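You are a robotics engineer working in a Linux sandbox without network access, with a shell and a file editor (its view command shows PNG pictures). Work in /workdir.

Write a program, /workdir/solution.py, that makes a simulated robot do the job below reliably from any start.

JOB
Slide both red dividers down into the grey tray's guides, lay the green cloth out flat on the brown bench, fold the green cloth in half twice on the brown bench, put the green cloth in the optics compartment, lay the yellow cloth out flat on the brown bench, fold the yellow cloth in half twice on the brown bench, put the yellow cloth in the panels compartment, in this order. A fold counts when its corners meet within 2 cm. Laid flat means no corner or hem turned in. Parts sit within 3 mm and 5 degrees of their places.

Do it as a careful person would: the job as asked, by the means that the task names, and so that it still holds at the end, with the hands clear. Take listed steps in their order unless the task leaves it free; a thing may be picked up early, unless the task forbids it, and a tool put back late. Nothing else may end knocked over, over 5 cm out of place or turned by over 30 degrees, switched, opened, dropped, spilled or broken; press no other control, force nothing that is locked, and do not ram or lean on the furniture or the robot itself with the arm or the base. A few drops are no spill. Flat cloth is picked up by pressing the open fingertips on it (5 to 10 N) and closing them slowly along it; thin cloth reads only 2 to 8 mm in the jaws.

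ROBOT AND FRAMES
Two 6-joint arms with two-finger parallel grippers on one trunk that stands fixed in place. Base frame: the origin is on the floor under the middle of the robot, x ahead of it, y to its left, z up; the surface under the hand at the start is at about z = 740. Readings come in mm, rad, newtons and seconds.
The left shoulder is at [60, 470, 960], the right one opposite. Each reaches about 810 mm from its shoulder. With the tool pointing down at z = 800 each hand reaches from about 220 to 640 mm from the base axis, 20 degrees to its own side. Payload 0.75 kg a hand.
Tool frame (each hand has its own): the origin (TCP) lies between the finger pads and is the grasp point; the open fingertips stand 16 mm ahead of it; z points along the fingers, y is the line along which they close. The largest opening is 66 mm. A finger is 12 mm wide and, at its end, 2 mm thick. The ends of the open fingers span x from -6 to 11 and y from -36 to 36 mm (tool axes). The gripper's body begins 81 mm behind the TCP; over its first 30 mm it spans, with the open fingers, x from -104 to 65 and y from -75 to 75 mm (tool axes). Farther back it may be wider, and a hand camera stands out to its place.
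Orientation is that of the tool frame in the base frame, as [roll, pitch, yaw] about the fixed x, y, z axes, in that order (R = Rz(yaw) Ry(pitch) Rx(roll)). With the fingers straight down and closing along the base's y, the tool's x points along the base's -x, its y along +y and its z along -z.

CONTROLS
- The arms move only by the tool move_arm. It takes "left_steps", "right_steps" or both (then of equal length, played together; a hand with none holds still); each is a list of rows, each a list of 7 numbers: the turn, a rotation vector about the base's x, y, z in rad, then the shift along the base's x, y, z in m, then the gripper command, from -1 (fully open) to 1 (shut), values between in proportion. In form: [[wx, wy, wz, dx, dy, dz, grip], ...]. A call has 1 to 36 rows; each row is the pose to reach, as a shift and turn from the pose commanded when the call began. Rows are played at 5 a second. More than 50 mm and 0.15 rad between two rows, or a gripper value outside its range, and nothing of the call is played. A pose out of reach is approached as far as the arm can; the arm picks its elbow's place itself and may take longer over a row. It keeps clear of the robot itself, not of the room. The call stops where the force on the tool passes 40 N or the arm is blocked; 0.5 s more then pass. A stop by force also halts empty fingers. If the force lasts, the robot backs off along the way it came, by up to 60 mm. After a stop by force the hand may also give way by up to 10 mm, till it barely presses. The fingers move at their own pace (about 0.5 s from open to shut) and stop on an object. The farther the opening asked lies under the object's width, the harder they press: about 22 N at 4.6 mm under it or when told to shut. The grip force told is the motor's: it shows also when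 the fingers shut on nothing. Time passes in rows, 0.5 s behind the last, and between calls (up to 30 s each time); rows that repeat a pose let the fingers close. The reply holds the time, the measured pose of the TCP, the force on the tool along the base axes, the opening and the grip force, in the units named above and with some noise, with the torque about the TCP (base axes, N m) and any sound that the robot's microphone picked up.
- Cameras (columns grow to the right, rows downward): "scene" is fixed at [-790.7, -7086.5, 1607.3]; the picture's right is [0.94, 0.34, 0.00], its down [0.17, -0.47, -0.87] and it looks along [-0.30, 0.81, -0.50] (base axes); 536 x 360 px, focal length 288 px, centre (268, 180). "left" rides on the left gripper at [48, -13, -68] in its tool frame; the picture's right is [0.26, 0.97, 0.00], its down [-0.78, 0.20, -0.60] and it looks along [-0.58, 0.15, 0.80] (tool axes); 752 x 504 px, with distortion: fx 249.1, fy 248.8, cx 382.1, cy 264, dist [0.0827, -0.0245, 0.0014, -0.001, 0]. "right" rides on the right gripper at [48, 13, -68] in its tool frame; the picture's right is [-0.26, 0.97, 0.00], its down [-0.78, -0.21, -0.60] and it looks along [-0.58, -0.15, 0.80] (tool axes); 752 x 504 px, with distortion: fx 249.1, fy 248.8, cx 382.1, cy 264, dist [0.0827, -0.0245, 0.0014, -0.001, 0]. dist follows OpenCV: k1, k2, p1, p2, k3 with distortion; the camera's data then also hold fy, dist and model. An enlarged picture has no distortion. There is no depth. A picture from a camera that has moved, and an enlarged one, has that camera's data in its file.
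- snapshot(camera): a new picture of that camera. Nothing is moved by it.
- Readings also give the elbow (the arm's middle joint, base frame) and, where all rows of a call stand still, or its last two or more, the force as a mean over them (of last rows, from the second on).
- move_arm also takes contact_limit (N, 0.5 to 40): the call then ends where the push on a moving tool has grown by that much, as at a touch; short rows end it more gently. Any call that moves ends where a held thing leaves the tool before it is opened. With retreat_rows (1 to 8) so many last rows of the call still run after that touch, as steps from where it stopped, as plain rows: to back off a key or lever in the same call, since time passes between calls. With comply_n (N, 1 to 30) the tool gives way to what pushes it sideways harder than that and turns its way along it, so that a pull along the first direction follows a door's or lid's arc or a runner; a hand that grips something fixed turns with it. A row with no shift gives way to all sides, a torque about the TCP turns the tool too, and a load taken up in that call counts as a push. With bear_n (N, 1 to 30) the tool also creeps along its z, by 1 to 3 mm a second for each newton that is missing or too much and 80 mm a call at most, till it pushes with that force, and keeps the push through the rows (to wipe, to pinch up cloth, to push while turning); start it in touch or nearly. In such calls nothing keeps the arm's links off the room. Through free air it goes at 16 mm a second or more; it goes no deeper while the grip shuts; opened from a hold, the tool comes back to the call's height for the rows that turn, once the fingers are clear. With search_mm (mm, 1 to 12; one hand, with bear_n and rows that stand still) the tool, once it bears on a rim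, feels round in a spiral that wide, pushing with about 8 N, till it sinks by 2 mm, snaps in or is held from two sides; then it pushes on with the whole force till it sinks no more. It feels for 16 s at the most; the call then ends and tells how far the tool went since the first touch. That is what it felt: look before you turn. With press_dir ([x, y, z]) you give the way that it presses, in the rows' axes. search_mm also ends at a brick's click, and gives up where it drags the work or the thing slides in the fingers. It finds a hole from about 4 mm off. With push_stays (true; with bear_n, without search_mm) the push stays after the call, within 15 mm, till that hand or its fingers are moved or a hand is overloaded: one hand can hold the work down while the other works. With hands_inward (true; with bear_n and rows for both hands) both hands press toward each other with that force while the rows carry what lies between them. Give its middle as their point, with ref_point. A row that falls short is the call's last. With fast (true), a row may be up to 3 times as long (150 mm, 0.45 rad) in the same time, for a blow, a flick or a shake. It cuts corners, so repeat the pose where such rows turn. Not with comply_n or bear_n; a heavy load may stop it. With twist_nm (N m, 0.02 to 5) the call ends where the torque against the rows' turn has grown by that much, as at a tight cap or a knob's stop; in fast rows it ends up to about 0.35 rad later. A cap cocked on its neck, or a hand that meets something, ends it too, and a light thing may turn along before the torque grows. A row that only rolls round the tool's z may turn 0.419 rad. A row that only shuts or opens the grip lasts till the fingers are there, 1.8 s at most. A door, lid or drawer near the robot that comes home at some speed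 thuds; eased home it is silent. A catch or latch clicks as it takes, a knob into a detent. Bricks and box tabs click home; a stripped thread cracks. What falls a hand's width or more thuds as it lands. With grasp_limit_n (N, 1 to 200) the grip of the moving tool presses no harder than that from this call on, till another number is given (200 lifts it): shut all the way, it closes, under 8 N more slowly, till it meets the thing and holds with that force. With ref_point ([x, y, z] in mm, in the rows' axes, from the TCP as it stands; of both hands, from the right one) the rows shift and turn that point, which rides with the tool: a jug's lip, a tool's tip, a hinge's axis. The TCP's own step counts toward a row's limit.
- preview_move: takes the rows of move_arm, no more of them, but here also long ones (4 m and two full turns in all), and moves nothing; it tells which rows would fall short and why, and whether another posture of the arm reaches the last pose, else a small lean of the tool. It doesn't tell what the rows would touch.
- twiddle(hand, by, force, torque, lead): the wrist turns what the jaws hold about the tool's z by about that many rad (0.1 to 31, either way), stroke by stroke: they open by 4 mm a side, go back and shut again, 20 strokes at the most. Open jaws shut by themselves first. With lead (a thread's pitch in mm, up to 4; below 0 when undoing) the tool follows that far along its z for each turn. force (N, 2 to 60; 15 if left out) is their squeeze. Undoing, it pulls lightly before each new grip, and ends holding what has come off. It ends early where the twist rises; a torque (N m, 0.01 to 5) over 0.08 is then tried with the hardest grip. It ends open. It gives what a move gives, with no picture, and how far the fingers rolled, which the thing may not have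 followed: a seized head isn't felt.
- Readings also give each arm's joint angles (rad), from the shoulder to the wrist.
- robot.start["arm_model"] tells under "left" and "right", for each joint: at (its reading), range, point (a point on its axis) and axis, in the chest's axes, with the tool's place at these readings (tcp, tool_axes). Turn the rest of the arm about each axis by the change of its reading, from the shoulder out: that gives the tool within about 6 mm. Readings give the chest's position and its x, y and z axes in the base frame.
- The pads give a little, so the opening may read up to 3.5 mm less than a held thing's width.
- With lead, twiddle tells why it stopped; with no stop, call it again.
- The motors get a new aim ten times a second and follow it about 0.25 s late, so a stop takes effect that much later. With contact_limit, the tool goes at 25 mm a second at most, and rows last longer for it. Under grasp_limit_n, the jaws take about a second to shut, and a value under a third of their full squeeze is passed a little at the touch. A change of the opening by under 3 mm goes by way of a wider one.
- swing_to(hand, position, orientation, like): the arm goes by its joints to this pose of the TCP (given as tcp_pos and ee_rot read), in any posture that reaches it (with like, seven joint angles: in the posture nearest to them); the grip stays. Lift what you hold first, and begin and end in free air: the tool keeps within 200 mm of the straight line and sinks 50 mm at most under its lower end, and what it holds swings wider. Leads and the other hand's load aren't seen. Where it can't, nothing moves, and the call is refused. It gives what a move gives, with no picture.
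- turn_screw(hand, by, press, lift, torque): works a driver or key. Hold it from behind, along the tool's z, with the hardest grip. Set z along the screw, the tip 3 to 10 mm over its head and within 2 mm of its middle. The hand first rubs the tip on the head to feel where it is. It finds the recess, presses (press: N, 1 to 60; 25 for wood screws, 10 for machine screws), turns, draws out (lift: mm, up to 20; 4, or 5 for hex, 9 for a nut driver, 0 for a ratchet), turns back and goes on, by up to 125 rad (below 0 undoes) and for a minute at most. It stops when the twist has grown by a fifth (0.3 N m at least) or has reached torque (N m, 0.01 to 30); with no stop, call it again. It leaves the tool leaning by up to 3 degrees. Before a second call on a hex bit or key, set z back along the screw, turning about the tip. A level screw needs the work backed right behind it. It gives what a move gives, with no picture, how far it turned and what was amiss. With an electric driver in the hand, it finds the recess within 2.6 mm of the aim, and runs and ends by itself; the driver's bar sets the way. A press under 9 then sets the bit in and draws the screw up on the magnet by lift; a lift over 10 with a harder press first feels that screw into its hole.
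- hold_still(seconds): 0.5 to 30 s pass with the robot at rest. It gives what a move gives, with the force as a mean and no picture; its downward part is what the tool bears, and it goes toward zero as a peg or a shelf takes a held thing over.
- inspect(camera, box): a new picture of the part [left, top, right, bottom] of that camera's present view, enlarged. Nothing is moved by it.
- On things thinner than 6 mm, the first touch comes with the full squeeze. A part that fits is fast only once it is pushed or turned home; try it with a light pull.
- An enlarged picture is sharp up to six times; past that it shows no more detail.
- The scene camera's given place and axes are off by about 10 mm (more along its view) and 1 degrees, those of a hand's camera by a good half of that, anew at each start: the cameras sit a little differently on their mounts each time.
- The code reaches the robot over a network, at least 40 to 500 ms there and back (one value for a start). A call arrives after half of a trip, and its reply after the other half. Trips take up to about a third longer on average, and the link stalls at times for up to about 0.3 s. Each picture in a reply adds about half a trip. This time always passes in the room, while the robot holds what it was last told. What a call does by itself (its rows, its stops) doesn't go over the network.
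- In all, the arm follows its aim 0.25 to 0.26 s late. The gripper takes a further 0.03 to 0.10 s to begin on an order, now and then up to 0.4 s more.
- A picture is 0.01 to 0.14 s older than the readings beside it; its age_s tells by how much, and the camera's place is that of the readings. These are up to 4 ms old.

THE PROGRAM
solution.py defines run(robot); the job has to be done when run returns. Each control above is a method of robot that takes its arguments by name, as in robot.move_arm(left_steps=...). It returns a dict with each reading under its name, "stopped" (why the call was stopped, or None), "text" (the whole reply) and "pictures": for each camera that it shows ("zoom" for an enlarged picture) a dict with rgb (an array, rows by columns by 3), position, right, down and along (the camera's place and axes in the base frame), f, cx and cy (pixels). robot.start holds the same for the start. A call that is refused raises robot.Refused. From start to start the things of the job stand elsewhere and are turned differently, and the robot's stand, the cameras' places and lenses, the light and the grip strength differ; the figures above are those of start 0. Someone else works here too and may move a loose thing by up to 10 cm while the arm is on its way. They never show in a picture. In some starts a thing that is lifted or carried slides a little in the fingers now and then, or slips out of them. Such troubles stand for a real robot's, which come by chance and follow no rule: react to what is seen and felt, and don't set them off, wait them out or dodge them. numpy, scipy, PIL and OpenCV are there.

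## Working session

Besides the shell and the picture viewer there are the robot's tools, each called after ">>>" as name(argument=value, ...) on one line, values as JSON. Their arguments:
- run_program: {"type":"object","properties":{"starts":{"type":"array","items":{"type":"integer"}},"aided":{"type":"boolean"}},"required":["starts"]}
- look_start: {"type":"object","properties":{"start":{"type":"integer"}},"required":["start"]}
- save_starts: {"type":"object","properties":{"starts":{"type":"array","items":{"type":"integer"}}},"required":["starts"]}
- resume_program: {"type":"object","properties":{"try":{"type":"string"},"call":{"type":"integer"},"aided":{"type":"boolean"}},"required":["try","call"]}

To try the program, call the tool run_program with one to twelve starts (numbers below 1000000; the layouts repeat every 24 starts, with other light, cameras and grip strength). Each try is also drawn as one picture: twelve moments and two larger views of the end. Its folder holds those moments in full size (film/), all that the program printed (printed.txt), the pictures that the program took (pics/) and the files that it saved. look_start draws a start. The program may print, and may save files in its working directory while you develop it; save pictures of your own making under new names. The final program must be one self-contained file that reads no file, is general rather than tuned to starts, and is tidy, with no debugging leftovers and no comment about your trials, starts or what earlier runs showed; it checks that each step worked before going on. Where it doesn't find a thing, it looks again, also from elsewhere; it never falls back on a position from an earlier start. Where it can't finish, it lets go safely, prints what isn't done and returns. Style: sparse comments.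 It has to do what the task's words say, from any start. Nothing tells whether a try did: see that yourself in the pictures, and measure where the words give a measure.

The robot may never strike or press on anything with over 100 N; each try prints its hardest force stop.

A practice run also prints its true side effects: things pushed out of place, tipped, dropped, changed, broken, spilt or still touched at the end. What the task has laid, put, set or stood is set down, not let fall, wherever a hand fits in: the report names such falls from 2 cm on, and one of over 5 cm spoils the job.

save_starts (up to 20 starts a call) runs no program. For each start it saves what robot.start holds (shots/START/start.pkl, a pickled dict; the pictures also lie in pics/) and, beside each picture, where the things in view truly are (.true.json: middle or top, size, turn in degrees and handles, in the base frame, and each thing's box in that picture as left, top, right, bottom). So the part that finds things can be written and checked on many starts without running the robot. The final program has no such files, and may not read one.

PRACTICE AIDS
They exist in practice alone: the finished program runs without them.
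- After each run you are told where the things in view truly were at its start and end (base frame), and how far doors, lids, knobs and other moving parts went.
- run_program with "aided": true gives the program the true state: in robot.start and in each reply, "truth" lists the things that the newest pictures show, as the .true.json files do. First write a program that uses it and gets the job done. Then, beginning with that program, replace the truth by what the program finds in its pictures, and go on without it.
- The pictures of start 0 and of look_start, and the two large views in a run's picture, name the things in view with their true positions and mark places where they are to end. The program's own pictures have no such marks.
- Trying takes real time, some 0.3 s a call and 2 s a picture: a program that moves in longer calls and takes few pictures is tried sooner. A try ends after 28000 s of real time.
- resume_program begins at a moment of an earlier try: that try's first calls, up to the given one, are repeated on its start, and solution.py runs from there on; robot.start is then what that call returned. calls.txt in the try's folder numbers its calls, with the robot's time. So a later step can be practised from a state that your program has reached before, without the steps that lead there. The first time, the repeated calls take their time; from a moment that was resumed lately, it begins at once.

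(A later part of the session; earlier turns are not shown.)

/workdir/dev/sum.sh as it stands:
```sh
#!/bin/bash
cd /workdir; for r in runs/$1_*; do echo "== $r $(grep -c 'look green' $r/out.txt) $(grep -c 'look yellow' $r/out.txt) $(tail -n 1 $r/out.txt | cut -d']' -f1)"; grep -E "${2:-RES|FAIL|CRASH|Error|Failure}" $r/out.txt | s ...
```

```bash
cd /workdir; dev/sum.sh 107 'RES|FAIL|CRASH|Error|Failure' 190 | head -230
```

```text
== runs/107_start72 15 46 [2168s c1048 r4636
[312s c153] FAIL the left hand doesn't hold the cloth < spread lay check_hold
[427s c215] RES flat no truth
[457s c231] RES folded? 1 [-1,5,-1,-1] [9,4,4,8] worst 2 -6.02 recess [1,14] no truth
[457s c231] RES undone 1 no truth
[525s c266] RES flat no truth
[561s c282] RES folded? 1 [-3,0,-1,1] [12,1,6,3] worst 13 -2.74 recess [5,3] no truth
[561s c282] RES F1
[597s c299] RES folded? 2 [-5,-2,2,0] [10,4,3,4] worst 14 -4.69 recess [14] no truth
[597s c299] RES F2 no truth
[643s c317] RES stow no truth [5,13]
[643s c317] RES stowed? True 1.06 [1,7,4,1] 21 no truth
[903s c444] RES flat no truth
[938s c460] RES folded? 1 [-2,3,-1,5] [0,3,1,10] worst 2 -6.33 recess [2,11] no truth
[938s c460] RES F1
[956s c470] FAIL the hand has taken one layer only < second_fold
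[962s c474] RES folded? 1 [-1,-6,-3,-2] [1,4,3,8] worst 14 -0.59 recess [2,13] no truth
[962s c474] RES undone 2 no truth
[1247s c615] RES flat no truth
[1279s c629] RES folded? 1 [-3,6,0,2] [2,4,5,3] worst 2 -5.99 recess [1,12] no truth
[1279s c629] RES undone 1 no truth
[1374s c681] RES flat no truth
[1406s c698] RES folded? 1 [-3,1,-3,2] [0,1,6,4] worst 13 -6.62 recess [8,1] no truth
[1406s c698] RES F1
[1440s c713] RES folded? 2 [-4,-5,-1,-2] [5,5,2,0] worst 14 -7.39 recess [5] no truth
[1440s c713] RES F2 no truth
[1492s c733] RES stow no truth [28,1]
[1492s c733] RES stowed? False 1.09 [15,3,8,2] 14 no truth
[1668s c813] FAIL the right hand doesn't hold the cloth < spread lay check_hold
[1792s c874] RES flat no truth
[1823s c890] RES folded? 1 [-2,4,-1,3] [1,2,4,6] worst 2 -6.63 recess [3,1] no truth
[1823s c890] RES F1
[1856s c905] RES folded? 2 [-1,-16,-1,2] [12,2,2,1] worst 12 0.53 recess [20] no truth
[1856s c905] RES undone 2 no truth
[2168s c1048] RES out of time
[2168s c1048] FAIL out of time < run trace_step
== runs/107_start74 49 19 [2275s c1123 r4572
[369s c200] RES flat no truth
[400s c216] RES folded? 1 [-2,5,1,4] [2,3,5,2] worst 2 -4.0 recess [7,6] no truth
[400s c216] RES F1
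[416s c224] FAIL the hand has taken one layer only < second_fold
[422s c228] RES folded? 1 [-1,-7,-1,2] [3,3,3,4] worst 13 1.36 recess [6,12] no truth
[422s c228] RES undone 2 no truth
[673s c354] RES flat no truth
[703s c368] RES folded? 1 [1,5,0,1] [12,2,6,4] worst 0 -4.02 recess [15,2] no truth
[703s c368] RES undone 1 no truth
[784s c410] RES flat no truth
[797s c420] FAIL the left hand doesn't hold the cloth < first_fold take check_hold
[805s c426] RES undone 1 no truth
[861s c456] RES flat no truth
[895s c472] RES folded? 1 [-3,10,4,3] [1,5,15,5] worst 10 1.31 recess [0,0] no truth
[895s c472] RES undone 1 no truth
[1154s c606] RES flat no truth
[1183s c620] RES folded? 1 [-3,7,-1,2] [1,6,7,9] worst 14 -5.39 recess [3,1] no truth
[1183s c620] RES F1
[1218s c637] RES folded? 2 [-2,3,4,1] [2,4,2,4] worst 2 -7.83 recess [21] no truth
[1218s c637] RES undone 2 no truth
[1321s c683] FAIL the right hand doesn't hold the cloth < spread lay check_hold
[1372s c703] FAIL the left hand doesn't hold the cloth < spread lay check_hold
[1588s c810] RES flat no truth
[1617s c824] RES folded? 1 [-2,3,0,4] [1,8,2,12] worst 2 -5.07 recess [1,11] no truth
[1617s c824] RES F1
[1650s c840] RES folded? 2 [1,2,4,2] [4,4,2,3] worst 2 -7.72 recess [7] no truth
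[1650s c840] RES F2 no truth
[1692s c858] RES stow no truth [0,14]
[1692s c858] RES stowed? True 1.05 [7,4,1,3] 10 no truth
[2124s c1061] RES flat no truth
[2158s c1075] RES folded? 1 [-5,4,-1,1] [0,7,5,6] worst 2 -6.06 recess [4,2] no truth
[2158s c1075] RES F1
[2191s c1091] RES folded? 2 [-4,-1,-1,-2] [2,4,4,2] worst 14 -6.7 recess [16] no truth
[2191s c1091] RES F2 no truth
[2236s c1109] RES stow no truth [0,5]
[2236s c1109] RES stowed? True 0.92 [25,10,5,4] 25 no truth
[2275s c1123] RES out of time
[2275s c1123] FAIL out of time < run trace_step
== runs/107_start75 8 13 [934s c380 r1944
[347s c156] RES flat no truth
[386s c172] RES folded? 1 [0,6,2,5] [1,2,6,2] worst 2 -3.84 recess [4,1] no truth
[386s c172] RES F1
[428s c189] RES folded? 2 [3,3,2,0] [2,5,3,1] worst 1 -8.17 recess [4] no truth
[428s c189] RES F2 no truth
[485s c207] RES stow no truth [17,8]
[485s c207] RES stowed? True 0.98 [3,4,4,2] 4 no truth
[636s c262] FAIL a hand has lost the cloth < spread lay check_laid
[789s c329] RES flat no truth
[833s c345] RES folded? 1 [0,2,1,1] [1,4,4,5] worst 2 -4.73 recess [6,2] no truth
[833s c345] RES F1
[875s c362] RES folded? 2 [0,-1,0,1] [1,3,2,2] worst 14 -8.57 recess [7] no truth
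[875s c362] RES F2 no truth
[934s c380] RES stow no truth [1,4]
[934s c380] RES stowed? True 0.95 [3,5,3,2] 18 no truth
== runs/107_start77 15 32 [1951s c865 r4122
[670s c305] RES flat no truth
[707s c321] RES folded? 1 [1,4,-2,0] [1,4,5,2] worst 0 -4.98 recess [1,2] no truth
[707s c321] RES F1
[744s c336] RES folded? 2 [-2,2,2,-1] [2,2,2,3] worst 2 -9.27 recess [10] no truth
[744s c336] RES F2 no truth
[796s c354] RES stow no truth [9,16]
[796s c354] RES stowed? True 1.04 [5,3,3,1] 13 no truth
[1031s c469] RES flat no truth
[1066s c485] RES folded? 1 [-12,-3,7,2] [2,6,7,8] worst 2 1.52 recess [1,3] no truth
[1066s c485] RES undone 1 no truth
[1428s c639] RES flat no truth
[1467s c655] RES folded? 1 [3,5,-7,1] [2,4,1,7] worst 0 -2.33 recess [13,1] no truth
[1467s c655] RES undone 1 no truth
[1596s c713] RES flat no truth
[1632s c729] RES folded? 1 [-3,4,-1,-3] [1,3,4,5] worst 2 -6.62 recess [9,1] no truth
[1632s c729] RES F1
[1667s c743] RES folded? 2 [-5,-5,0,-1] [0,3,3,4] worst 14 -8.13 recess [16] no truth
[1667s c743] RES undone 2 no truth
[1835s c816] RES flat no truth
[1869s c832] RES folded? 1 [-15,4,4,-3] [0,3,3,8] worst 14 -0.97 recess [7,11] no truth
[1869s c832] RES F1
[1907s c848] RES folded? 2 [-3,0,3,-2] [2,2,3,3] worst 2 -8.44 recess [14] no truth
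[1907s c848] RES F2 no truth
[1951s c865] RES stow no truth [-12,3]
[1951s c865] RES stowed? True 1.02 [5,4,5,1] 10 no truth
== runs/107_start79 35 11 [1660s c758 r3710
[387s c183] RES flat no truth
[419s c198] RES folded? 1 [-1,4,3,2] [8,4,2,9] worst 2 -3.0 recess [2,9] no truth
[419s c198] RES F1
[454s c213] RES undone 2 no truth
[728s c345] RES flat no truth
[761s c361] RES folded? 1 [0,5,2,2] [5,3,8,2] worst 2 -3.47 recess [2,8] no truth
[761s c361] RES F1
[777s c369] FAIL the hand has taken one layer only < second_fold
[783s c373] RES folded? 1 [1,-12,-1,5] [5,3,1,6] worst 13 0.4 recess [3,4] no truth
[783s c373] RES undone 2 no truth
[1015s c467] RES flat no truth
[1049s c483] RES folded? 1 [0,5,1,3] [1,5,3,3] worst 2 -4.63 recess [3,0] no truth
[1049s c483] RES F1
[1082s c497] RES folded? 2 [6,3,2,0] [6,7,4,1] worst 0 -5.7 recess [18] no truth
[1082s c497] RES undone 2 no truth
[1246s c578] RES flat no truth
[1280s c594] RES folded? 1 [1,3,0,1] [10,6,3,2] worst 0 -4.53 recess [3,11] no truth
[1280s c594] RES F1
[1314s c609] RES folded? 2 [-3,3,4,-1] [2,4,3,2] worst 2 -7.4 recess [7] no truth
[1314s c609] RES F2 no truth
[1370s c627] RES stow no truth [7,-5]
[1370s c627] RES stowed? True 1.0 [14,6,3,1] 13 no truth
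[1542s c709] RES flat no truth
[1576s c725] RES folded? 1 [-1,5,-2,0] [1,8,3,3] worst 9 -5.87 recess [0,5] no truth
[1576s c725] RES F1
[1610s c740] RES folded? 2 [4,3,2,0] [7,5,4,2] worst 13 -1.56 recess [8] no truth
[1610s c740] RES F2 no truth
[1660s c758] RES stow no truth [3,-5]
[1660s c758] RES stowed? True 0.96 [6,8,3,1] 2 no truth
== runs/107_start81 9 11 [862s c401 r1721
[115s c66] FAIL the divider doesn't go into its guides < advance insert
[200s c111] FAIL no divider can be taken < advance
[440s c226] RES flat no truth
[474s c240] RES folded? 1 [-1,3,0,-1] [9,9,4,13] worst 9 -4.96 recess [4,10] no truth
[474s c240] RES F1
[510s c256] RES folded? 2 [-2,0,3,1] [3,4,2,3] worst 2 -8.47 recess [11] no truth
[510s c256] RES F2 no truth
[563s c272] RES stow no truth [4,-5]
[563s c272] RES stowed? True 0.96 [3,7,2,5] 6 no truth
[746s c353] RES flat no truth
[780s c370] RES folded? 1 [-2,5,1,0] [9,3,3,3] worst 2 -4.77 recess [7,9] no truth
[780s c370] RES F1
[815s c385] RES folded? 2 [0,-6,1,-4] [1,6,2,2] worst 9 -7.42 recess [12] no truth
[815s c385] RES F2 no truth
[862s c401] RES stow no truth [5,2]
[862s c401] RES stowed? True 1.01 [7,4,3,2] 14 no truth
== runs/107_start83 14 47 [2282s c1036 r4399
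[293s c136] FAIL the left hand doesn't hold the cloth < spread lay check_hold
[372s c168] FAIL a hand has lost the cloth < spread lay check_laid
[625s c281] RES flat no truth
[659s c297] RES folded? 1 [0,3,0,1] [5,2,4,5] worst 0 -5.17 recess [4,3] no truth
[659s c297] RES F1
[694s c312] RES folded? 2 [0,0,2,1] [6,2,2,2] worst 2 -9.48 recess [5] no truth
[694s c312] RES F2 no truth
[748s c330] RES stow no truth [5,1]
[748s c330] RES stowed? True 1.0 [2,2,1,1] 3 no truth
[951s c423] RES flat no truth
[985s c439] RES folded? 1 [-2,4,2,1] [11,4,3,13] worst 2 -3.96 recess [2,13] no truth
[985s c439] RES undone 1 no truth
[1123s c497] FAIL a hand has lost the cloth < spread lay check_laid
[1268s c572] RES flat no truth
[1306s c588] RES folded? 1 [2,5,-2,0] [15,3,6,4] worst 0 -3.69 recess [9,7] no truth
[1306s c588] RES F1
[1323s c596] FAIL the hand has taken one layer only < second_fold
[1329s c600] RES folded? 1 [2,-9,-2,-2] [14,3,3,5] worst 0 -3.75 recess [9,13] no truth
[1329s c600] RES undone 2 no truth
[1423s c644] RES flat no truth
[1457s c660] RES folded? 1 [-4,8,-1,-10] [7,7,9,1] worst 12 0.69 recess [1,14] no truth
[1457s c660] RES undone 1 no truth
[1586s c718] RES flat no truth
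[1619s c733] RES folded? 1 [0,6,0,0] [8,7,4,4] worst 2 -5.24 recess [10,13] no truth
[1619s c733] RES undone 1 no truth
[1766s c806] RES flat no truth
[1798s c820] RES folded? 1 [1,7,-2,-5] [2,7,5,5] worst 0 -4.3 recess [10,17] no truth
[1798s c820] RES undone 1 no truth
[1873s c859] RES flat no truth
[1911s c875] RES folded? 1 [-1,6,2,-2] [1,5,7,3] worst 2 -3.99 recess [9,8] no truth
[1911s c875] RES F1
[1947s c891] RES folded? 2 [-3,-3,-1,-1] [1,3,3,3] worst 14 -8.55 recess [16] no truth
[1947s c891] RES undone 2 no truth
[2164s c991] RES flat no truth
[2195s c1005] RES folded? 1 [-2,5,-1,-2] [1,3,6,9] worst 13 -1.55 recess [4,4] no truth
[2195s c1005] RES F1
[2230s c1020] RES folded? 2 [-1,3,1,-6] [1,10,1,1] worst 9 -3.1 recess [8] no truth
[2230s c1020] RES F2 no truth
[2282s c1036] RES stow no truth [10,2]
[2282s c1036] RES stowed? True 1.01 [1,5,8,3] 7 no truth
== runs/107_start85 24 45 [2316s c1179 r4421
[348s c188] RES flat no truth
[379s c204] RES folded? 1 [-2,5,0,1] [1,2,5,3] worst 2 -5.11 recess [17,5] no truth
[379s c204] RES undone 1 no truth
[557s c287] FAIL the right hand doesn't hold the cloth < spread lay check_hold
[694s c359] RES flat no truth
[729s c375] RES folded? 1 [-7,3,5,-2] [4,4,2,9] worst 2 -1.0 recess [10,1] no truth
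[729s c375] RES F1
[762s c390] RES folded? 2 [5,1,5,-5] [8,4,3,4] worst 0 -6.16 recess [20] no truth
[762s c390] RES undone 2 no truth
[874s c443] RES flat no truth
[914s c459] RES folded? 1 [2,5,-3,0] [6,7,6,1] worst 0 -3.34 recess [1,8] no truth
[914s c459] RES F1
[946s c474] RES folded? 2 [-1,5,2,-1] [4,3,6,2] worst 1 -6.8 recess [13] no truth
[946s c474] RES F2 no truth
[993s c492] RES stow no truth [1,2]
[993s c492] RES stowed? True 1.02 [5,5,2,3] 7 no truth
[1137s c564] RES flat no truth
[1170s c581] RES folded? 1 [-7,19,10,2] [4,5,23,2] worst 10 9.72 recess [1,1] no truth
[1170s c581] RES undone 1 no truth
[1366s c685] RES flat no truth
[1397s c701] RES folded? 1 [9,2,-6,-14] [2,7,9,1] worst 0 3.36 recess [1,1] no truth
[1397s c701] RES undone 1 no truth
[1506s c758] FAIL the hands would meet < spread lay take pinch move
[1571s c790] FAIL the hands can't lift the cloth together < spread lay lift_pair
```

```bash
cd /workdir; dev/sum.sh 107 'RES|FAIL|CRASH|Error|Failure' 190 | sed 's/ no truth//g' | tail -n +231 | head -190; ls runs/107_start83 runs/107_start83/film | head -40
```

```text
[1598s c805] FAIL the hands can't lift the cloth together < spread lay lift_pair
[1621s c814] FAIL the cloth has moved < spread lay take shift
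[1635s c820] FAIL the cloth has moved < spread lay take shift
[1807s c918] RES flat
[1838s c934] RES folded? 1 [-2,2,1,2] [11,5,5,1] worst 2 -4.7 recess [3,0]
[1838s c934] RES F1
[1854s c942] FAIL the hand has taken one layer only < second_fold
[1859s c946] RES folded? 1 [-1,-4,1,-3] [11,5,5,1] worst 2 -4.61 recess [4,5]
[1859s c946] RES F1
[1880s c956] FAIL the lower half has moved < second_fold
[1893s c967] RES undone 2
[2074s c1063] RES flat
[2103s c1078] RES folded? 1 [-8,1,6,3] [5,5,2,6] worst 2 0.44 recess [2,5]
[2103s c1078] RES undone 1
[2203s c1131] RES flat
[2235s c1147] RES folded? 1 [0,0,0,0] [5,7,3,13] worst 0 -5.28 recess [2,10]
[2235s c1147] RES F1
[2268s c1162] RES folded? 2 [-3,4,2,-2] [3,3,5,2] worst 1 -7.36 recess [14]
[2268s c1162] RES F2
[2316s c1179] RES stow [0,-3]
[2316s c1179] RES stowed? True 0.99 [4,3,1,1] 8
== runs/107_start86 11 12 [886s c395 r1771
[400s c192] RES flat
[438s c208] RES folded? 1 [-1,5,2,2] [6,5,2,3] worst 2 -3.31 recess [2,6]
[438s c208] RES F1
[474s c223] RES folded? 2 [-2,2,3,-4] [5,1,3,0] worst 13 -7.17 recess [7]
[474s c223] RES F2
[526s c241] RES stow [22,-5]
[526s c241] RES stowed? True 1.06 [11,4,2,1] 11
[760s c348] RES flat
[795s c362] RES folded? 1 [0,3,1,4] [2,4,3,2] worst 2 -4.16 recess [4,2]
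[795s c362] RES F1
[831s c377] RES folded? 2 [0,3,3,-3] [4,3,5,1] worst 2 -8.25 recess [11]
[831s c377] RES F2
[886s c395] RES stow [15,-16]
[886s c395] RES stowed? True 1.01 [2,6,3,8] 11
== runs/107_start88 12 25 [1331s c655 r2611
[276s c149] RES flat
[308s c165] RES folded? 1 [-6,5,4,-3] [1,5,6,11] worst 2 -1.96 recess [5,7]
[308s c165] RES F1
[327s c173] FAIL the lower half has moved < second_fold
[344s c188] RES folded? 1 [-3,-3,44,6] [11,8,37,17] worst 2 38.92 recess [2,31]
[344s c188] RES undone 2
[428s c228] RES flat
[463s c244] RES folded? 1 [-4,4,3,1] [4,6,4,2] worst 2 -2.26 recess [0,2]
[463s c244] RES F1
[497s c259] RES folded? 2 [-1,1,4,-1] [3,4,3,2] worst 2 -7.41 recess [7]
[497s c259] RES F2
[542s c277] RES stow [6,4]
[542s c277] RES stowed? True 1.06 [6,2,1,3] 5
[665s c336] FAIL the right hand doesn't hold the cloth < spread lay take check_hold
[748s c375] FAIL a hand has lost the cloth < spread lay check_laid
[1011s c506] RES flat
[1047s c522] RES folded? 1 [1,8,1,-3] [11,8,8,12] worst 1 -4.23 recess [1,12]
[1047s c522] RES undone 1
[1211s c605] RES flat
[1246s c621] RES folded? 1 [-1,2,-2,-2] [1,7,7,7] worst 13 -2.39 recess [1,8]
[1246s c621] RES F1
[1281s c637] RES folded? 2 [-4,1,4,-2] [0,7,4,3] worst 9 -6.51 recess [10]
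[1281s c637] RES F2
[1331s c655] RES stow [11,6]
[1331s c655] RES stowed? True 1.05 [9,6,2,0] 7
== runs/107_start90 9 32 [1507s c751 r3397
[102s c64] FAIL the divider doesn't go into its guides < advance insert
[394s c215] RES flat
[428s c230] RES folded? 1 [-1,6,0,0] [9,4,5,4] worst 2 -5.29 recess [3,11]
[428s c230] RES F1
[460s c244] RES folded? 2 [-1,5,1,-1] [13,4,2,1] worst 8 -6.15 recess [14]
[460s c244] RES F2
[509s c260] RES stow [3,-2]
[509s c260] RES stowed? True 1.03 [5,7,3,6] 14
[882s c458] RES flat
[912s c473] RES folded? 1 [-1,13,4,0] [7,3,14,9] worst 10 0.26 recess [1,17]
[912s c473] RES undone 1
[1393s c702] RES flat
[1424s c718] RES folded? 1 [-2,4,2,4] [2,2,1,9] worst 2 -3.27 recess [2,11]
[1424s c718] RES F1
[1456s c733] RES folded? 2 [-2,3,2,-1] [1,1,3,1] worst 14 -7.62 recess [11]
[1456s c733] RES F2
[1507s c751] RES stow [2,-1]
[1507s c751] RES stowed? True 0.96 [4,5,2,2] 0
== runs/107_start94 30 11 [1564s c703 r2906
[138s c73] FAIL the divider doesn't go into its guides < advance insert
[924s c431] RES flat
[965s c447] RES folded? 1 [-2,6,0,2] [10,5,4,2] worst 2 -5.18 recess [5,0]
[965s c447] RES F1
[983s c455] FAIL the hand has taken one layer only < second_fold
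[989s c459] RES folded? 1 [1,-6,-2,-1] [11,5,4,3] worst 0 -4.78 recess [5,13]
[989s c459] RES undone 2
[1110s c516] RES flat
[1146s c532] RES folded? 1 [-1,4,1,2] [1,5,4,8] worst 2 -4.8 recess [3,9]
[1146s c532] RES F1
[1164s c540] FAIL the hand has taken one layer only < second_fold
[1170s c544] RES folded? 1 [0,-6,2,-5] [1,7,3,8] worst 13 -2.36 recess [3,8]
[1170s c544] RES F1
[1208s c561] RES folded? 2 [1,5,2,-2] [3,4,4,3] worst 1 -6.32 recess [12]
[1208s c561] RES F2
[1258s c579] RES stow [8,3]
[1258s c579] RES stowed? True 0.94 [4,9,4,1] 9
[1437s c657] RES flat
[1472s c673] RES folded? 1 [-1,4,1,-2] [10,5,2,1] worst 2 -4.71 recess [2,10]
[1472s c673] RES F1
[1509s c688] RES folded? 2 [4,2,4,-6] [2,8,5,3] worst 9 -5.02 recess [12]
[1509s c688] RES F2
[1564s c703] RES stow [3,8]
[1564s c703] RES stowed? True 1.04 [9,5,3,3] 19
runs/107_start83:
calls.txt
d_0030_box.jpg
d_0034_box.jpg
d_0036_box.jpg
d_0043_box.jpg
d_0047_box.jpg
d_0049_box.jpg
d_0058_box.jpg
d_0066_sheet.jpg
d_0079_sheet.jpg
d_0082_sheet.jpg
d_0097_sheet.jpg
d_0120_sheet.jpg
d_0144_sheet.jpg
d_0172_sheet.jpg
d_0187_sheet.jpg
d_0201_sheet.jpg
d_0216_sheet.jpg
d_0240_sheet.jpg
d_0257_sheet.jpg
d_0281_sheet.jpg
d_0297_sheet.jpg
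d_0305_hang.png
d_0312_sheet.jpg
d_0330_sheet.jpg
d_0333_sheet.jpg
d_0347_sheet.jpg
d_0362_sheet.jpg
d_0376_sheet.jpg
d_0394_sheet.jpg
d_0414_sheet.jpg
d_0423_sheet.jpg
d_0439_sheet.jpg
d_0455_sheet.jpg
d_0478_sheet.jpg
d_0501_sheet.jpg
d_0519_sheet.jpg
d_0536_sheet.jpg
d_0554_sheet.jpg
```

```bash
cd /workdir; cat src/p7_sheet.py src/p8_hands.py
```

```text
CLOTH_SIDE = 262.0


class Tip:
    """A point that stands out of a silhouette."""

    def __init__(self, index, xy, outward, angle):
        self.index, self.xy, self.outward, self.angle, self.held = index, xy, outward, angle, False
        # Where a fold crosses a hem the outline is blunt; a corner is square or sharper.
        self.trust = 0.5 * np.clip((2.2 - angle) / 0.55, 0.1, 1)


class Sheet:
    """A cloth's silhouette on the bench, with its outline anticlockwise at every mm."""

    def __init__(self, views, colour, tray, centre, reach=380.0, cell=1.5, height=2.0):
        self.views, self.colour, self.plan = views, colour, Plan(centre, reach, cell)
        cloth, bare = np.zeros((2,) + self.plan.xy.shape[:2], bool)
        on_tray = tray.clearance(self.plan.xy) < 4
        for view in views:
            masks, laid = view.masks(), self.plan.lookup(view, height)
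            cloth |= laid(masks[colour])
            bare |= laid(masks["wood"] & ~masks[colour]) | on_tray & laid(~masks[colour] & ~view.fingers(3))
        parts = blobs(opened(cloth & ~bare, 1), 300 / cell ** 2)
        if not parts:
            raise Failure(f"the {colour} cloth isn't in sight")
        self.mask = parts[0]
        self.outline = evenly_spaced(self.plan.world(max(contours(self.mask, cv2.RETR_EXTERNAL), key=len)[::-1]))
        self.sure = sample(grown(bare, 5 / cell), self.plan.cells(self.outline))
        self.points = self.plan.xy[self.mask]
        self.centre, self.cover = self.points.mean(0), len(self.points) * (cell / CLOTH_SIDE) ** 2

    def tips(self, *first):
        """The outline's convex points: those of the indices given, then the sharpest first."""
        loop, tips = self.outline, []
        chords = [(np.roll(loop, span, 0) - loop, np.roll(loop, -span, 0) - loop) for span in (14, 28)]
        angles = np.mean([(heading(back) - heading(on)) % (2 * np.pi) for back, on in chords], 0)
        for i in [*first, *np.argsort(angles)]:
            if angles[i] > 2.5 and len(tips) > 2:
                break
            if all(abs(wrap(i - tip.index, len(loop))) > 35 for tip in tips):
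                tips.append(Tip(i, loop[i], -unit(unit(chords[1][0][i]) + unit(chords[1][1][i])), angles[i]))
        return tips

    def waviness(self, a, b):
        """How far the outline strays from the straight line, from one tip on to another."""
        part = np.roll(self.outline, -a.index, 0)[:(b.index - a.index) % len(self.outline)]
        return np.abs((part - a.xy) @ across(unit(b.xy - a.xy))).max()

    def measures(self):
        """The corners of its quadrangle, the sides' lengths, and how far the outline keeps off each corner."""
        corners = quadrangle(self.outline)
        return corners, norm(np.roll(corners, -1, 0) - corners), norm(self.outline[:, None] - corners).min(0)

    def recess(self, index):
        """How far the top layer falls short of a near corner of the folded cloth.

        The top layer is the smooth face that the shadows of its edges part from the layers below.
        """
        corners, view = quadrangle(self.outline), self.views[index - 1]
        outward = unit(unit(corners[index] - corners[[index - 1, index + 1]]).sum(0))
        plan = Plan(corners[index] - 65 * outward, 65, 0.6)
        pixels = view.project(raised(plan.xy, 3)).astype(np.float32)
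        shade = cv2.remap(np.log(view.rgb.sum(2, dtype=np.float32) + 20), pixels[..., 0], pixels[..., 1], cv2.INTER_CUBIC)
        slope = np.hypot(*np.gradient(cv2.GaussianBlur(shade, (0, 0), 1.0), plan.cell))
        cloth = plan.lookup(view, 3)(view.masks()[self.colour])
        smooth = shrunk(cloth & (slope < max(0.025, 5 * np.median(slope[cloth]))), 4 / plan.cell)
        if not smooth.any():
            return plan.cell * len(smooth)
        outer, top = (xy[np.argmax(xy @ outward)] for xy in (plan.xy[shrunk(cloth, 4 / plan.cell)], plan.xy[blobs(smooth)[0]]))
        return norm(outer - top - 2 * outward)

    def edge(self, index):
        """A point of the outline, and the way out of the cloth there."""
        before, point, after = self.outline[(index + np.array([-10, 0, 10])) % len(self.outline)]
        return point, across(unit(before - after))

    def rim_seen(self, view):
        """Where a view shows the cloth's edge against the bench."""
        masks = view.masks()
        pixels = np.vstack([np.zeros((0, 2))] + contours(masks[self.colour]))
        keep = sample(grown(masks["wood"] & ~masks[self.colour], 4) & ~view.fingers(5), pixels) & view.shows(pixels, 3)
        return view.on_plane(pixels[keep], 2.0)[:, :2]

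    def motion_seen(self, views, xy, radius, spread, shift=(0.0, 0.0)):
        """How the outline round this point has moved, as a function of points, and how well it fits then."""
        points = np.vstack([self.rim_seen(view) for view in views])
        points = points[norm(points - xy - shift) < radius]
        points = points[np.unique(np.rint(points / 1.5), axis=0, return_index=True)[1]]
        normals = across(unit(np.roll(self.outline, 3, 0) - np.roll(self.outline, -3, 0)))
        x = start = np.r_[shift, 0]

        def undone(y):
            return xy + (points - xy - y[:2]) @ rot_z(y[2])[:2, :2]

        for scale in (16, 8, 4, 2, 1.5) if len(points) > 15 else ():
            nearest = norm(undone(x)[:, None] - self.outline).argmin(1)
            x = robust_fit(lambda y: ((undone(y) - self.outline[nearest]) * normals[nearest]).sum(1), x, spread,
                           scale, start, 20 / len(points) * max(1, scale / 3) ** 2, steps=2)
        misfit = np.median(norm(undone(x) - self.outline[nearest])) if len(points) > 15 else np.inf
        trace("motion", x[:2], np.degrees(x[2]), misfit, len(points))  #dbg
        return lambda point: xy + x[:2] + rot_z(x[2])[:2, :2] @ (point - xy), misfit


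def evenly_spaced(loop):
    loop = gaussian_filter1d(loop, 1.0, axis=0, mode="wrap")
    loop = np.vstack([loop, loop[:1]])
    way = np.r_[0, np.cumsum(norm(np.diff(loop, axis=0)))]
    at = np.arange(0, way[-1])
    return np.stack([np.interp(at, way, loop[:, 0]), np.interp(at, way, loop[:, 1])], 1)


def quadrangle(outline):
    """The corners of the four lines that follow an outline best: far left, near left, near right, far right."""
    centre, yaw, half = rectangle(outline)
    if abs(yaw) > np.pi / 4:
        yaw, half = wrap(yaw, np.pi / 2), half[::-1]
    lines = []
    for k in range(4):
        normal = direction(yaw + k * np.pi / 2)
        along, out = (outline - centre) @ across(normal), (outline - centre) @ normal
        keep = (np.abs(along) < 0.85 * half[1 - k % 2]) & (out > 0.6 * half[k % 2])
        x = vec(half[k % 2], 0)
        for scale in (10, 4, 2):
            x = robust_fit(lambda y: out[keep] - y[0] - y[1] * along[keep], x, [50, 0.3], scale, prior=x)
        lines.append(np.r_[normal - x[1] * across(normal), x[0]])
    return np.array([centre + np.linalg.solve([a[:2], b[:2]], [a[2], b[2]]) for a, b in zip(lines, lines[1:] + lines[:1])])


def overshoot(outline, corners):
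    """How far an outline stands out of a quadrangle."""
    return ((corners - outline[:, None]) * across(unit(np.roll(corners, -1, 0) - corners))).sum(2).max()


def hang_length(view, colour, top):
    """How far a cloth hangs below the point that holds it."""
    parts = blobs(view.masks()[colour], 60)
    if not parts:
        raise Failure(f"the {colour} cloth isn't in sight")
    rays, facing = view.rays(np.vstack(contours(parts[0]))) @ view.R.T, unit((top - view.p) * [1, 1, 0])
    points = view.p + rays * ((top - view.p) @ facing / np.maximum(rays @ facing, 1e-3))[:, None]
    return top[2] - points[:, 2].min()
PINCH_PUSH, SMOOTH_PUSH = 7.0, 5.0
SCOOP_GAP = 8.0
MOST_TILT = 0.3
LIFTED_X = 385.0
CORNER_INSET = 13
HEM_DEPTH = 24.0


class Grip:
    """A way to take cloth: the open fingers stand either side of xy, along the line jaw.

    In a scoop the finger that jaw points to stands a step lower, on the bare bench, and pushes the
    edge, with all its layers, against the other one. Fingers that both stand on cloth take its top layer.
    """

    def __init__(self, xy, jaw, opening, strictness=1.0, steps=(0.0, 0.0), facing=(0.0, 0.0), trust=0.0):
        self.xy, self.jaw, self.opening, self.strictness, self.steps = xy, jaw, opening, strictness, steps
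        self.facing, self.trust, self.scoops = facing, trust, any(steps)


def scoop(edge, outward, depth, facing=(0.0, 0.0), steps=(1.0, 0.0)):
    return Grip(edge - outward * (depth - SCOOP_GAP) / 2, outward, depth + SCOOP_GAP, 3.5, steps, facing, 1.0)


def tilt_turn(outward, step, opening):
    """The turn that sets the outer finger this step lower."""
    return rot(min(step / max(opening, 1), MOST_TILT) * np.cross(UP, outward))


def hem_grips(sheet, first, last):
    """Scoops at both ends of the hem between these indices of the outline, the hands facing each other."""
    along, grips = unit(sheet.outline[last] - sheet.outline[first]), []
    for index, way in ((first, 1), (last, -1)):
        edge, outward = sheet.edge(index + way * CORNER_INSET)[0], sheet.edge(index + way * 24)[1]
        grips.append(scoop(edge, unit(outward - across(along)), HEM_DEPTH, way * along))
    return grips


def tip_grip(tip):
    return Grip(tip.xy - 15 * tip.outward, across(tip.outward), 38, trust=tip.trust)


def top_grip(tip):
    return Grip(tip.xy - 38 * tip.outward, across(tip.outward), 44, 0.5, trust=tip.trust)


class Hands:
    """The ways of taking, carrying and laying down cloth."""

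    def __init__(self, cell):
        self.cell = cell

    def grip_poses(self, arm, grip):
        """Costs and poses with the jaws level, as near to the grip's line as the reach allows."""
        tip, facing, options = raised(grip.xy), heading(across(grip.jaw)), []
        for yaw in facing + np.arange(24) * np.pi / 12:
            for lean in (0, 0.15, -0.15, 0.3, -0.3, 0.45, -0.45, 0.6, -0.6):
                cost = grip.strictness * abs(wrap(yaw - facing, np.pi)) + 1.5 * abs(abs(lean) - 0.3 * (not grip.scoops)) \
                    + 0.15 * abs(wrap(yaw - arm.bearing(tip)))
                R = tool_rotation(yaw, lean * direction(yaw))
                if cost < 3.6 and direction(yaw) @ grip.facing >= 0 and min(arm.ease(tip, R), arm.ease(tip + 30 * UP, R)) > 0.25 \
                        and self.can_stand(tip, R, grip.opening):
                    options.append((cost, tip, R))
        return sorted(options, key=lambda option: option[0])

    def can_stand(self, tip, R, opening):
        """Whether both fingers are on the bench or in the tray, with nothing of the hand on the tray's rim."""
        scene = self.cell.scene
        fingers = tip + np.array([[x, side * (opening / 2 + y), z] for side in (1, -1)
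                                  for x, y, z in ((5, 2, 0), (-5, 2, 0), (-20, 17, -38), (13, 17, -38))]) @ R.T
        gaps = scene.tray.clearance(fingers)
        return (gaps.min() > 4 or gaps.max() < -8) and scene.bench.clearance(fingers[[0, 1, 4, 5]]).max() < 2 \
            and self.tray_gap(tip, R) > 2

    def tray_gap(self, tip, R):
        """How far the gripper's body keeps off the tray and its dividers."""
        body = tip + np.array([[x, y, -97] for x in (-104, -20, 65) for y in (-70, -35, 0, 35, 70)]) @ R.T
        return np.maximum(self.cell.scene.tray.clearance(body), body[:, 2] - TRAY_FLOOR - 2 * DIVIDER_HALF[2]).min()

    def plan(self, grips):
        """The cost of the best poses for these grips that keep the arms apart, and the poses; or None."""
        cell = self.cell
        left, right = ([(cost, (tip, R), arm.spheres(tip, R)) for cost, tip, R in
                        (self.grip_poses(arm, grips[arm])[:40] if arm in grips else [(0, *cell.rest_pose(arm))])]
                       for arm in cell.arms)
        for a, b in sorted(((a, b) for a in left for b in right), key=lambda pair: pair[0][0] + pair[1][0]):
            if spheres_gap(a[2], b[2]) > 25:
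                return a[0] + b[0], {arm: pose for arm, pose in zip(cell.arms, (a[1], b[1])) if arm in grips}
        return None

    def take(self, grips, sheet=None, floor=0.0, push=PINCH_PUSH, widenings=(0, 5, 12)):
        """Takes the cloth with these grips; a hand that misses tries again, wider.

        Given the sheet, a close look first makes sure that it still lies as it did.
        """
        cell, plan = self.cell, self.plan(grips)
        if not plan:
            raise Failure("the cloth is out of reach")
        idle = {arm: cell.rest_pose(arm) for arm in cell.arms}
        for wider in widenings:
            poses, openings, outwards = {}, {}, {}
            for arm, (tip, R) in plan[1].items():
                if not wider or not self.holds(arm):
                    outward = outwards[arm] = grips[arm].scoops * np.sign(R[:2, 1] @ grips[arm].jaw) * R[:, 1]
                    openings[arm] = min(grips[arm].opening + wider, MAX_OPENING)
                    poses[arm] = tip + floor * UP - outward * wider / 2, tilt_turn(outward, grips[arm].steps[0], openings[arm]) @ R
            if poses:
                cell.go(idle | {arm: (tip + 30 * UP, R, openings[arm]) for arm, (tip, R) in poses.items()}, height=90, rest=1)
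                if sheet:
                    poses = {arm: (tip + self.shift(sheet, arm, tip), R) for arm, (tip, R) in poses.items()}
                self.pinch(poses, outwards, {arm: grips[arm].steps for arm in poses}, push)
            idle = {}
        trace_miss(self, grips)  #dbg
        self.check_hold(grips)

    def shift(self, sheet, arm, tip):
        moved, misfit = sheet.motion_seen([self.cell.snap(arm)], tip[:2], 40, [4, 4, 0.02])
        shift = moved(tip[:2]) - tip[:2]
        if 4 < misfit < np.inf or norm(shift) > 16:
            raise Failure("the cloth has moved")
        return np.r_[shift, 0]

    def pinch(self, poses, outwards, steps, push):
        """Presses the open fingertips down, closes them, in a scoop toward the inner one, and lifts a little."""
        cell, above = self.cell, {arm: (tip + 12 * UP, R) for arm, (tip, R) in poses.items()}
        cell.move({arm: [pose] for arm, pose in above.items()}, step=14, rest=1)
        cell.settle(above, within=1.3, tries=2)
        cell.move({arm: [(tip + (2 + 5 * norm(R[:2, 2])) * UP, R)] for arm, (tip, R) in poses.items()},
                  step=5, rest=2, push=push)
        slides, tracks = {arm: -outwards[arm] * arm.opening / 2 for arm in poses}, {arm: [] for arm in poses}
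        rows = max(int(arm.opening / (2.7 if any(steps[arm]) else 5)) for arm in poses)
        for arm in poses:
            level = tilt_turn(outwards[arm], outwards[arm] @ arm.pose[1][:, 1] * -arm.pose[1][2, 1], 1).T @ arm.read_R
            for share in np.minimum(np.arange(1, rows + 3) / rows, 1):
                R = tilt_turn(outwards[arm], np.interp(share, [0, 1], steps[arm]), max((1 - share) * arm.opening, 12)) @ level
                tracks[arm].append((arm.read_p + share * slides[arm] + (arm.read_R - R) @ TIP, R, (1 - share) * arm.opening, push))
        cell.play(tracks)
        trace("closed", [((arm.tip - poses[arm][0] - slides[arm]).round(1).tolist(), arm.width) for arm in poses])  #dbg
        cell.move({arm: [(tip + 1.2 * slides[arm] + 20 * UP, R)] for arm, (tip, R) in poses.items()}, step=7, rest=1)
        trace("took", [(arm.name[0], arm.width, int(np.degrees(yaw_and_lean(R)[0])), round(float(norm(yaw_and_lean(R)[1])), 2)) for arm, (tip, R) in poses.items()])  #dbg

    @staticmethod
    def holds(arm):
        return arm.opening == 0 and arm.width > 0.5

    def check_hold(self, arms):
        for arm in arms:
            if not self.holds(arm):
                raise Failure(f"the {arm.name} hand doesn't hold the cloth")

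    @staticmethod
    def held_pose(arm, tip, yaw, lean=(0.0, 0.0), wanted=0.6):
        lean = min(lean[0], (tip[0] - STAND_FRONT - 94) / 100), lean[1]
        R = arm.reaching(tip, yaw, max_lean=0.95, lean=lean, wanted=wanted)
        if R is None:
            raise Failure(f"the cloth is out of the {arm.name} hand's reach")
        return tip, R

    def release(self, arms, outward, sweep=20.0, rise=10.0, opening=50.0):
        """Opens a little toward the held edge, wipes it over, and opens wide on the way up."""
        paths, outward = {}, np.r_[outward, 0]
        for arm in arms:
            tip, R = arm.pose
            paths[arm] = [(*self.held_pose(arm, tip + far * outward + up * UP, *yaw_and_lean(R), wanted=0.3), width) for far, up, width in
                          ((9, 2, 20), (9 + sweep, 3 + rise, 20), (9 + sweep, 40, 20), (9 + sweep, 75, opening))]
        self.cell.move({arm: path[:1] for arm, path in paths.items()}, step=3.5, rest=1)
        self.cell.move({arm: path[1:] for arm, path in paths.items()}, step=9)

    def pull_off(self, arm, spot):
        """Trails the cloth that hangs from a finger over this spot, holds it there with the other hand, and draws away."""
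        cell, other, way = self.cell, self.cell.other(arm), vec(0, arm.side)

        def pose(far, height, lean):
            return self.held_pose(arm, raised(spot + far * way, height), heading(-way), -lean * way)

        cell.park(other)
        trail = ((-80, 340, 0.3), (-70, 150, 0.3), (30, 70, 0.5), (120, 8, 0.6))
        cell.move({arm: [(*pose(*step), 0) for step in trail]}, step=22, rest=1)
        tip, R = self.held_pose(other, raised(spot), heading(way), 0.45 * way)
        cell.go({other: (tip + 40 * UP, R, 56)}, rest=1)
        self.pinch({other: (tip, R)}, {other: np.zeros(3)}, {other: (0, 0)}, PINCH_PUSH)
        cell.move({arm: [(*pose(*step), 40) for step in ((125, 20, 0.6), (170, 100, 0.7), (250, 330, 0.6))]}, step=16, rest=1)

    def touch(self, poses):
        """Comes down on these poses and presses lightly."""
        cell = self.cell
        cell.go({arm: cell.rest_pose(arm) for arm in cell.arms}
                | {arm: (tip + 45 * UP, R, 0) for arm, (tip, R) in poses.items()}, height=90)
        cell.move({arm: [(tip + 14 * UP, R)] for arm, (tip, R) in poses.items()}, step=14, rest=1)
        cell.move({arm: [(tip + (3 + 5 * norm(R[:2, 2])) * UP, R)] for arm, (tip, R) in poses.items()}, step=5, rest=2, push=SMOOTH_PUSH)

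    def slide(self, strokes):
        """Presses closed fingertips on the cloth's top layer and slides them: a point and a shift for each arm."""
        cell = self.cell
        plan = self.plan({arm: Grip(xy, unit(shift), 0, 0.5) for arm, (xy, shift) in strokes.items()})
        if not plan:
            return
        self.touch(plan[1])
        goals = {arm: arm.tip[:2] + shift for arm, (_, shift) in strokes.items()}
        for _ in range(3):
            missing = {arm: np.r_[goal - arm.tip[:2], 0] for arm, goal in goals.items()}
            most = max(map(norm, missing.values()))
            trace("slide", [I(m[:2]) for m in missing.values()])  #dbg
            if most > 2:
                cell.play({arm: [(arm.read_p + share * missing[arm], arm.read_R, 0, SMOOTH_PUSH)
                                 for share in [*np.linspace(0, 1, int(most / 2.5) + 2)[1:], 1]] for arm in goals})
        cell.move({arm: [(arm.tip + 40 * UP, R)] for arm, (_, R) in plan[1].items()}, step=12)

    def smooth(self, corners, reach):
        """Holds the cloth down with one finger while the other one strokes a corner (point, way out) flat."""
        cell = self.cell
        plan = corners and self.plan({arm: Grip(xy - (reach - 4) * outward, outward, reach, 2.5, (1.0, 0.0))
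                                      for arm, (xy, outward) in corners.items()})
        if not plan:
            return
        ways = {arm: np.sign(R[:2, 1] @ corners[arm][1]) * R[:, 1] for arm, (_, R) in plan[1].items()}
        poses = {arm: (tip, tilt_turn(ways[arm], -2.5, reach) @ R) for arm, (tip, R) in plan[1].items()}
        self.touch(poses)
        openings = np.minimum(np.arange(5, reach + 12, 5), reach)
        cell.play({arm: [(arm.read_p + (ways[arm] / 2 + 0.03 * UP) * w, arm.read_R, w, SMOOTH_PUSH) for w in openings] for arm in poses})
        cell.move({arm: [(arm.tip + 40 * UP, R)] for arm, (tip, R) in poses.items()}, step=12)

    def pair_poses(self, middle, span, yaws, turn=0.0, lean=(0.0, 0.0)):
        """Both hands this far apart, the left one at left when turn is 0, their fingers leaning inward."""
        way = across(direction(turn))
        for inward in np.interp(span, [140, 230], [0.5, 0.2]) + np.arange(5) * 0.1:
            poses = {arm: self.held_pose(arm, middle + np.r_[way, 0] * arm.side * span / 2, yaws[arm],
                                         np.array(lean) - way * arm.side * inward) for arm in self.cell.arms}
            if hands_gap(*poses.values()) > 22:
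                break
        return poses

    def move_pair(self, steps, **options):
        self.cell.move({arm: [poses[arm] for poses in steps] for arm in self.cell.arms}, **options)

    def lift_pair(self, middle):
        """Carries what both hands hold to hang across the robot's front; gives the hands' yaws there."""
        left, right = arms = self.cell.arms
        start, span = (left.tip + right.tip) / 2, norm(left.tip - right.tip)
        turn = wrap(heading(left.tip - right.tip) - np.pi / 2)
        now = {arm: arm.bearing(arm.tip) + wrap(yaw_and_lean(arm.pose[1])[0] - arm.bearing(arm.tip)) for arm in arms}
        rise = {arm: self.held_pose(arm, raised(arm.tip, 70), *yaw_and_lean(arm.pose[1])) for arm in arms}
        for kept in (1, 0.6, 0.3, 0):
            yaws = {arm: arm.side * np.clip(arm.side * kept * (now[arm] - turn), -2.4, 0.9) for arm in arms}
            with suppress(Failure):
                steps = [self.pair_poses(start + (middle - start) * vec(share, share, high), span,
                                         {arm: now[arm] + share * (yaws[arm] - now[arm]) for arm in arms}, turn * (1 - share))
                         for share, high in ((0.15, 0.6), (0.45, 0.9), (0.75, 1), (1, 1))]
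                self.move_pair([rise] + steps, step=26)
                trace("lifted", kept, np.degrees([turn, *yaws.values()]).round(), span, left.width, right.width)  #dbg
                return yaws
        raise Failure("the hands can't lift the cloth together")

    def pair_way(self, way, y, yaws):
        """Poses along (x, height, forward lean), with the hands turned to the front or moved off the tray if they must be."""
        span = norm(self.cell.left.tip - self.cell.right.tip)
        for aside, share in product((0, 25, 50, 75), (1, 0.6, 0.3, 0)):
            with suppress(Failure):
                steps = [self.pair_poses(raised((x, y + aside), height), span, {arm: share * yaws[arm] for arm in yaws}, lean=(lean, 0))
                         for x, height, lean in way]
                if min(min(hands_gap(*poses.values()), self.tray_gap(*poses[self.cell.right]) + 4) for poses in steps) > 10:
                    trace("pair_way", aside, share)  #dbg
                    return steps
        raise Failure("the hands can't lay the cloth together")

    def fling(self, y, near, yaws):
        """Swings the hanging cloth forward and brings it down toward the robot, trailing."""
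        steps = self.pair_way([(LIFTED_X, 300, 0.4), (505, 300, 0.45), (628, 300, 0.5), (628, 300, 0.5), (540, 217, 0.5),
                               (451, 133, 0.5), (near + 70, 50, 0.4), (near + 22, 16, 0.15), (near, 10, 0)], y, yaws)
        self.move_pair(steps[:1], rest=2)
        self.move_pair(steps[1:-2], step=140, turn=0.4, fast=True)
        self.move_pair(steps[-2:], step=18, rest=1)

    def drape(self, y, edge, far, yaws):
        """Lets the cloth down in front of the bench and draws it up over the edge, so that it trails flat."""
        steps = self.pair_way([(edge - 28, 300, -0.4), (edge - 20, 165, -0.5), (edge + 45, 85, -0.5), (edge + 130, 38, -0.35),
                               (far - 30, 16, -0.1), (far, 11, 0)], y, yaws)
        self.move_pair(steps, step=26, rest=1)

    def stretch(self, most):
        """Draws the hands apart step by step till the cloth holds them back."""
        left, right = arms = self.cell.arms
        way, span = unit(left.tip - right.tip), norm(left.tip - right.tip)
        if span > most - 12:
            return
        for _ in range(14):
            self.cell.move({arm: [(arm.tip + arm.side * 9 * way, arm.pose[1])] for arm in arms}, step=5)
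            before, span = span, norm(left.tip - right.tip)
            if span - before < 9 or span > most - 9 or not all(map(self.holds, arms)):
                break
        self.cell.move({arm: [(arm.tip - arm.side * (18 - span + before) / 2 * way, arm.pose[1])] for arm in arms})
        trace("stretch", span, norm(left.tip - right.tip), left.width, right.width)  #dbg
```

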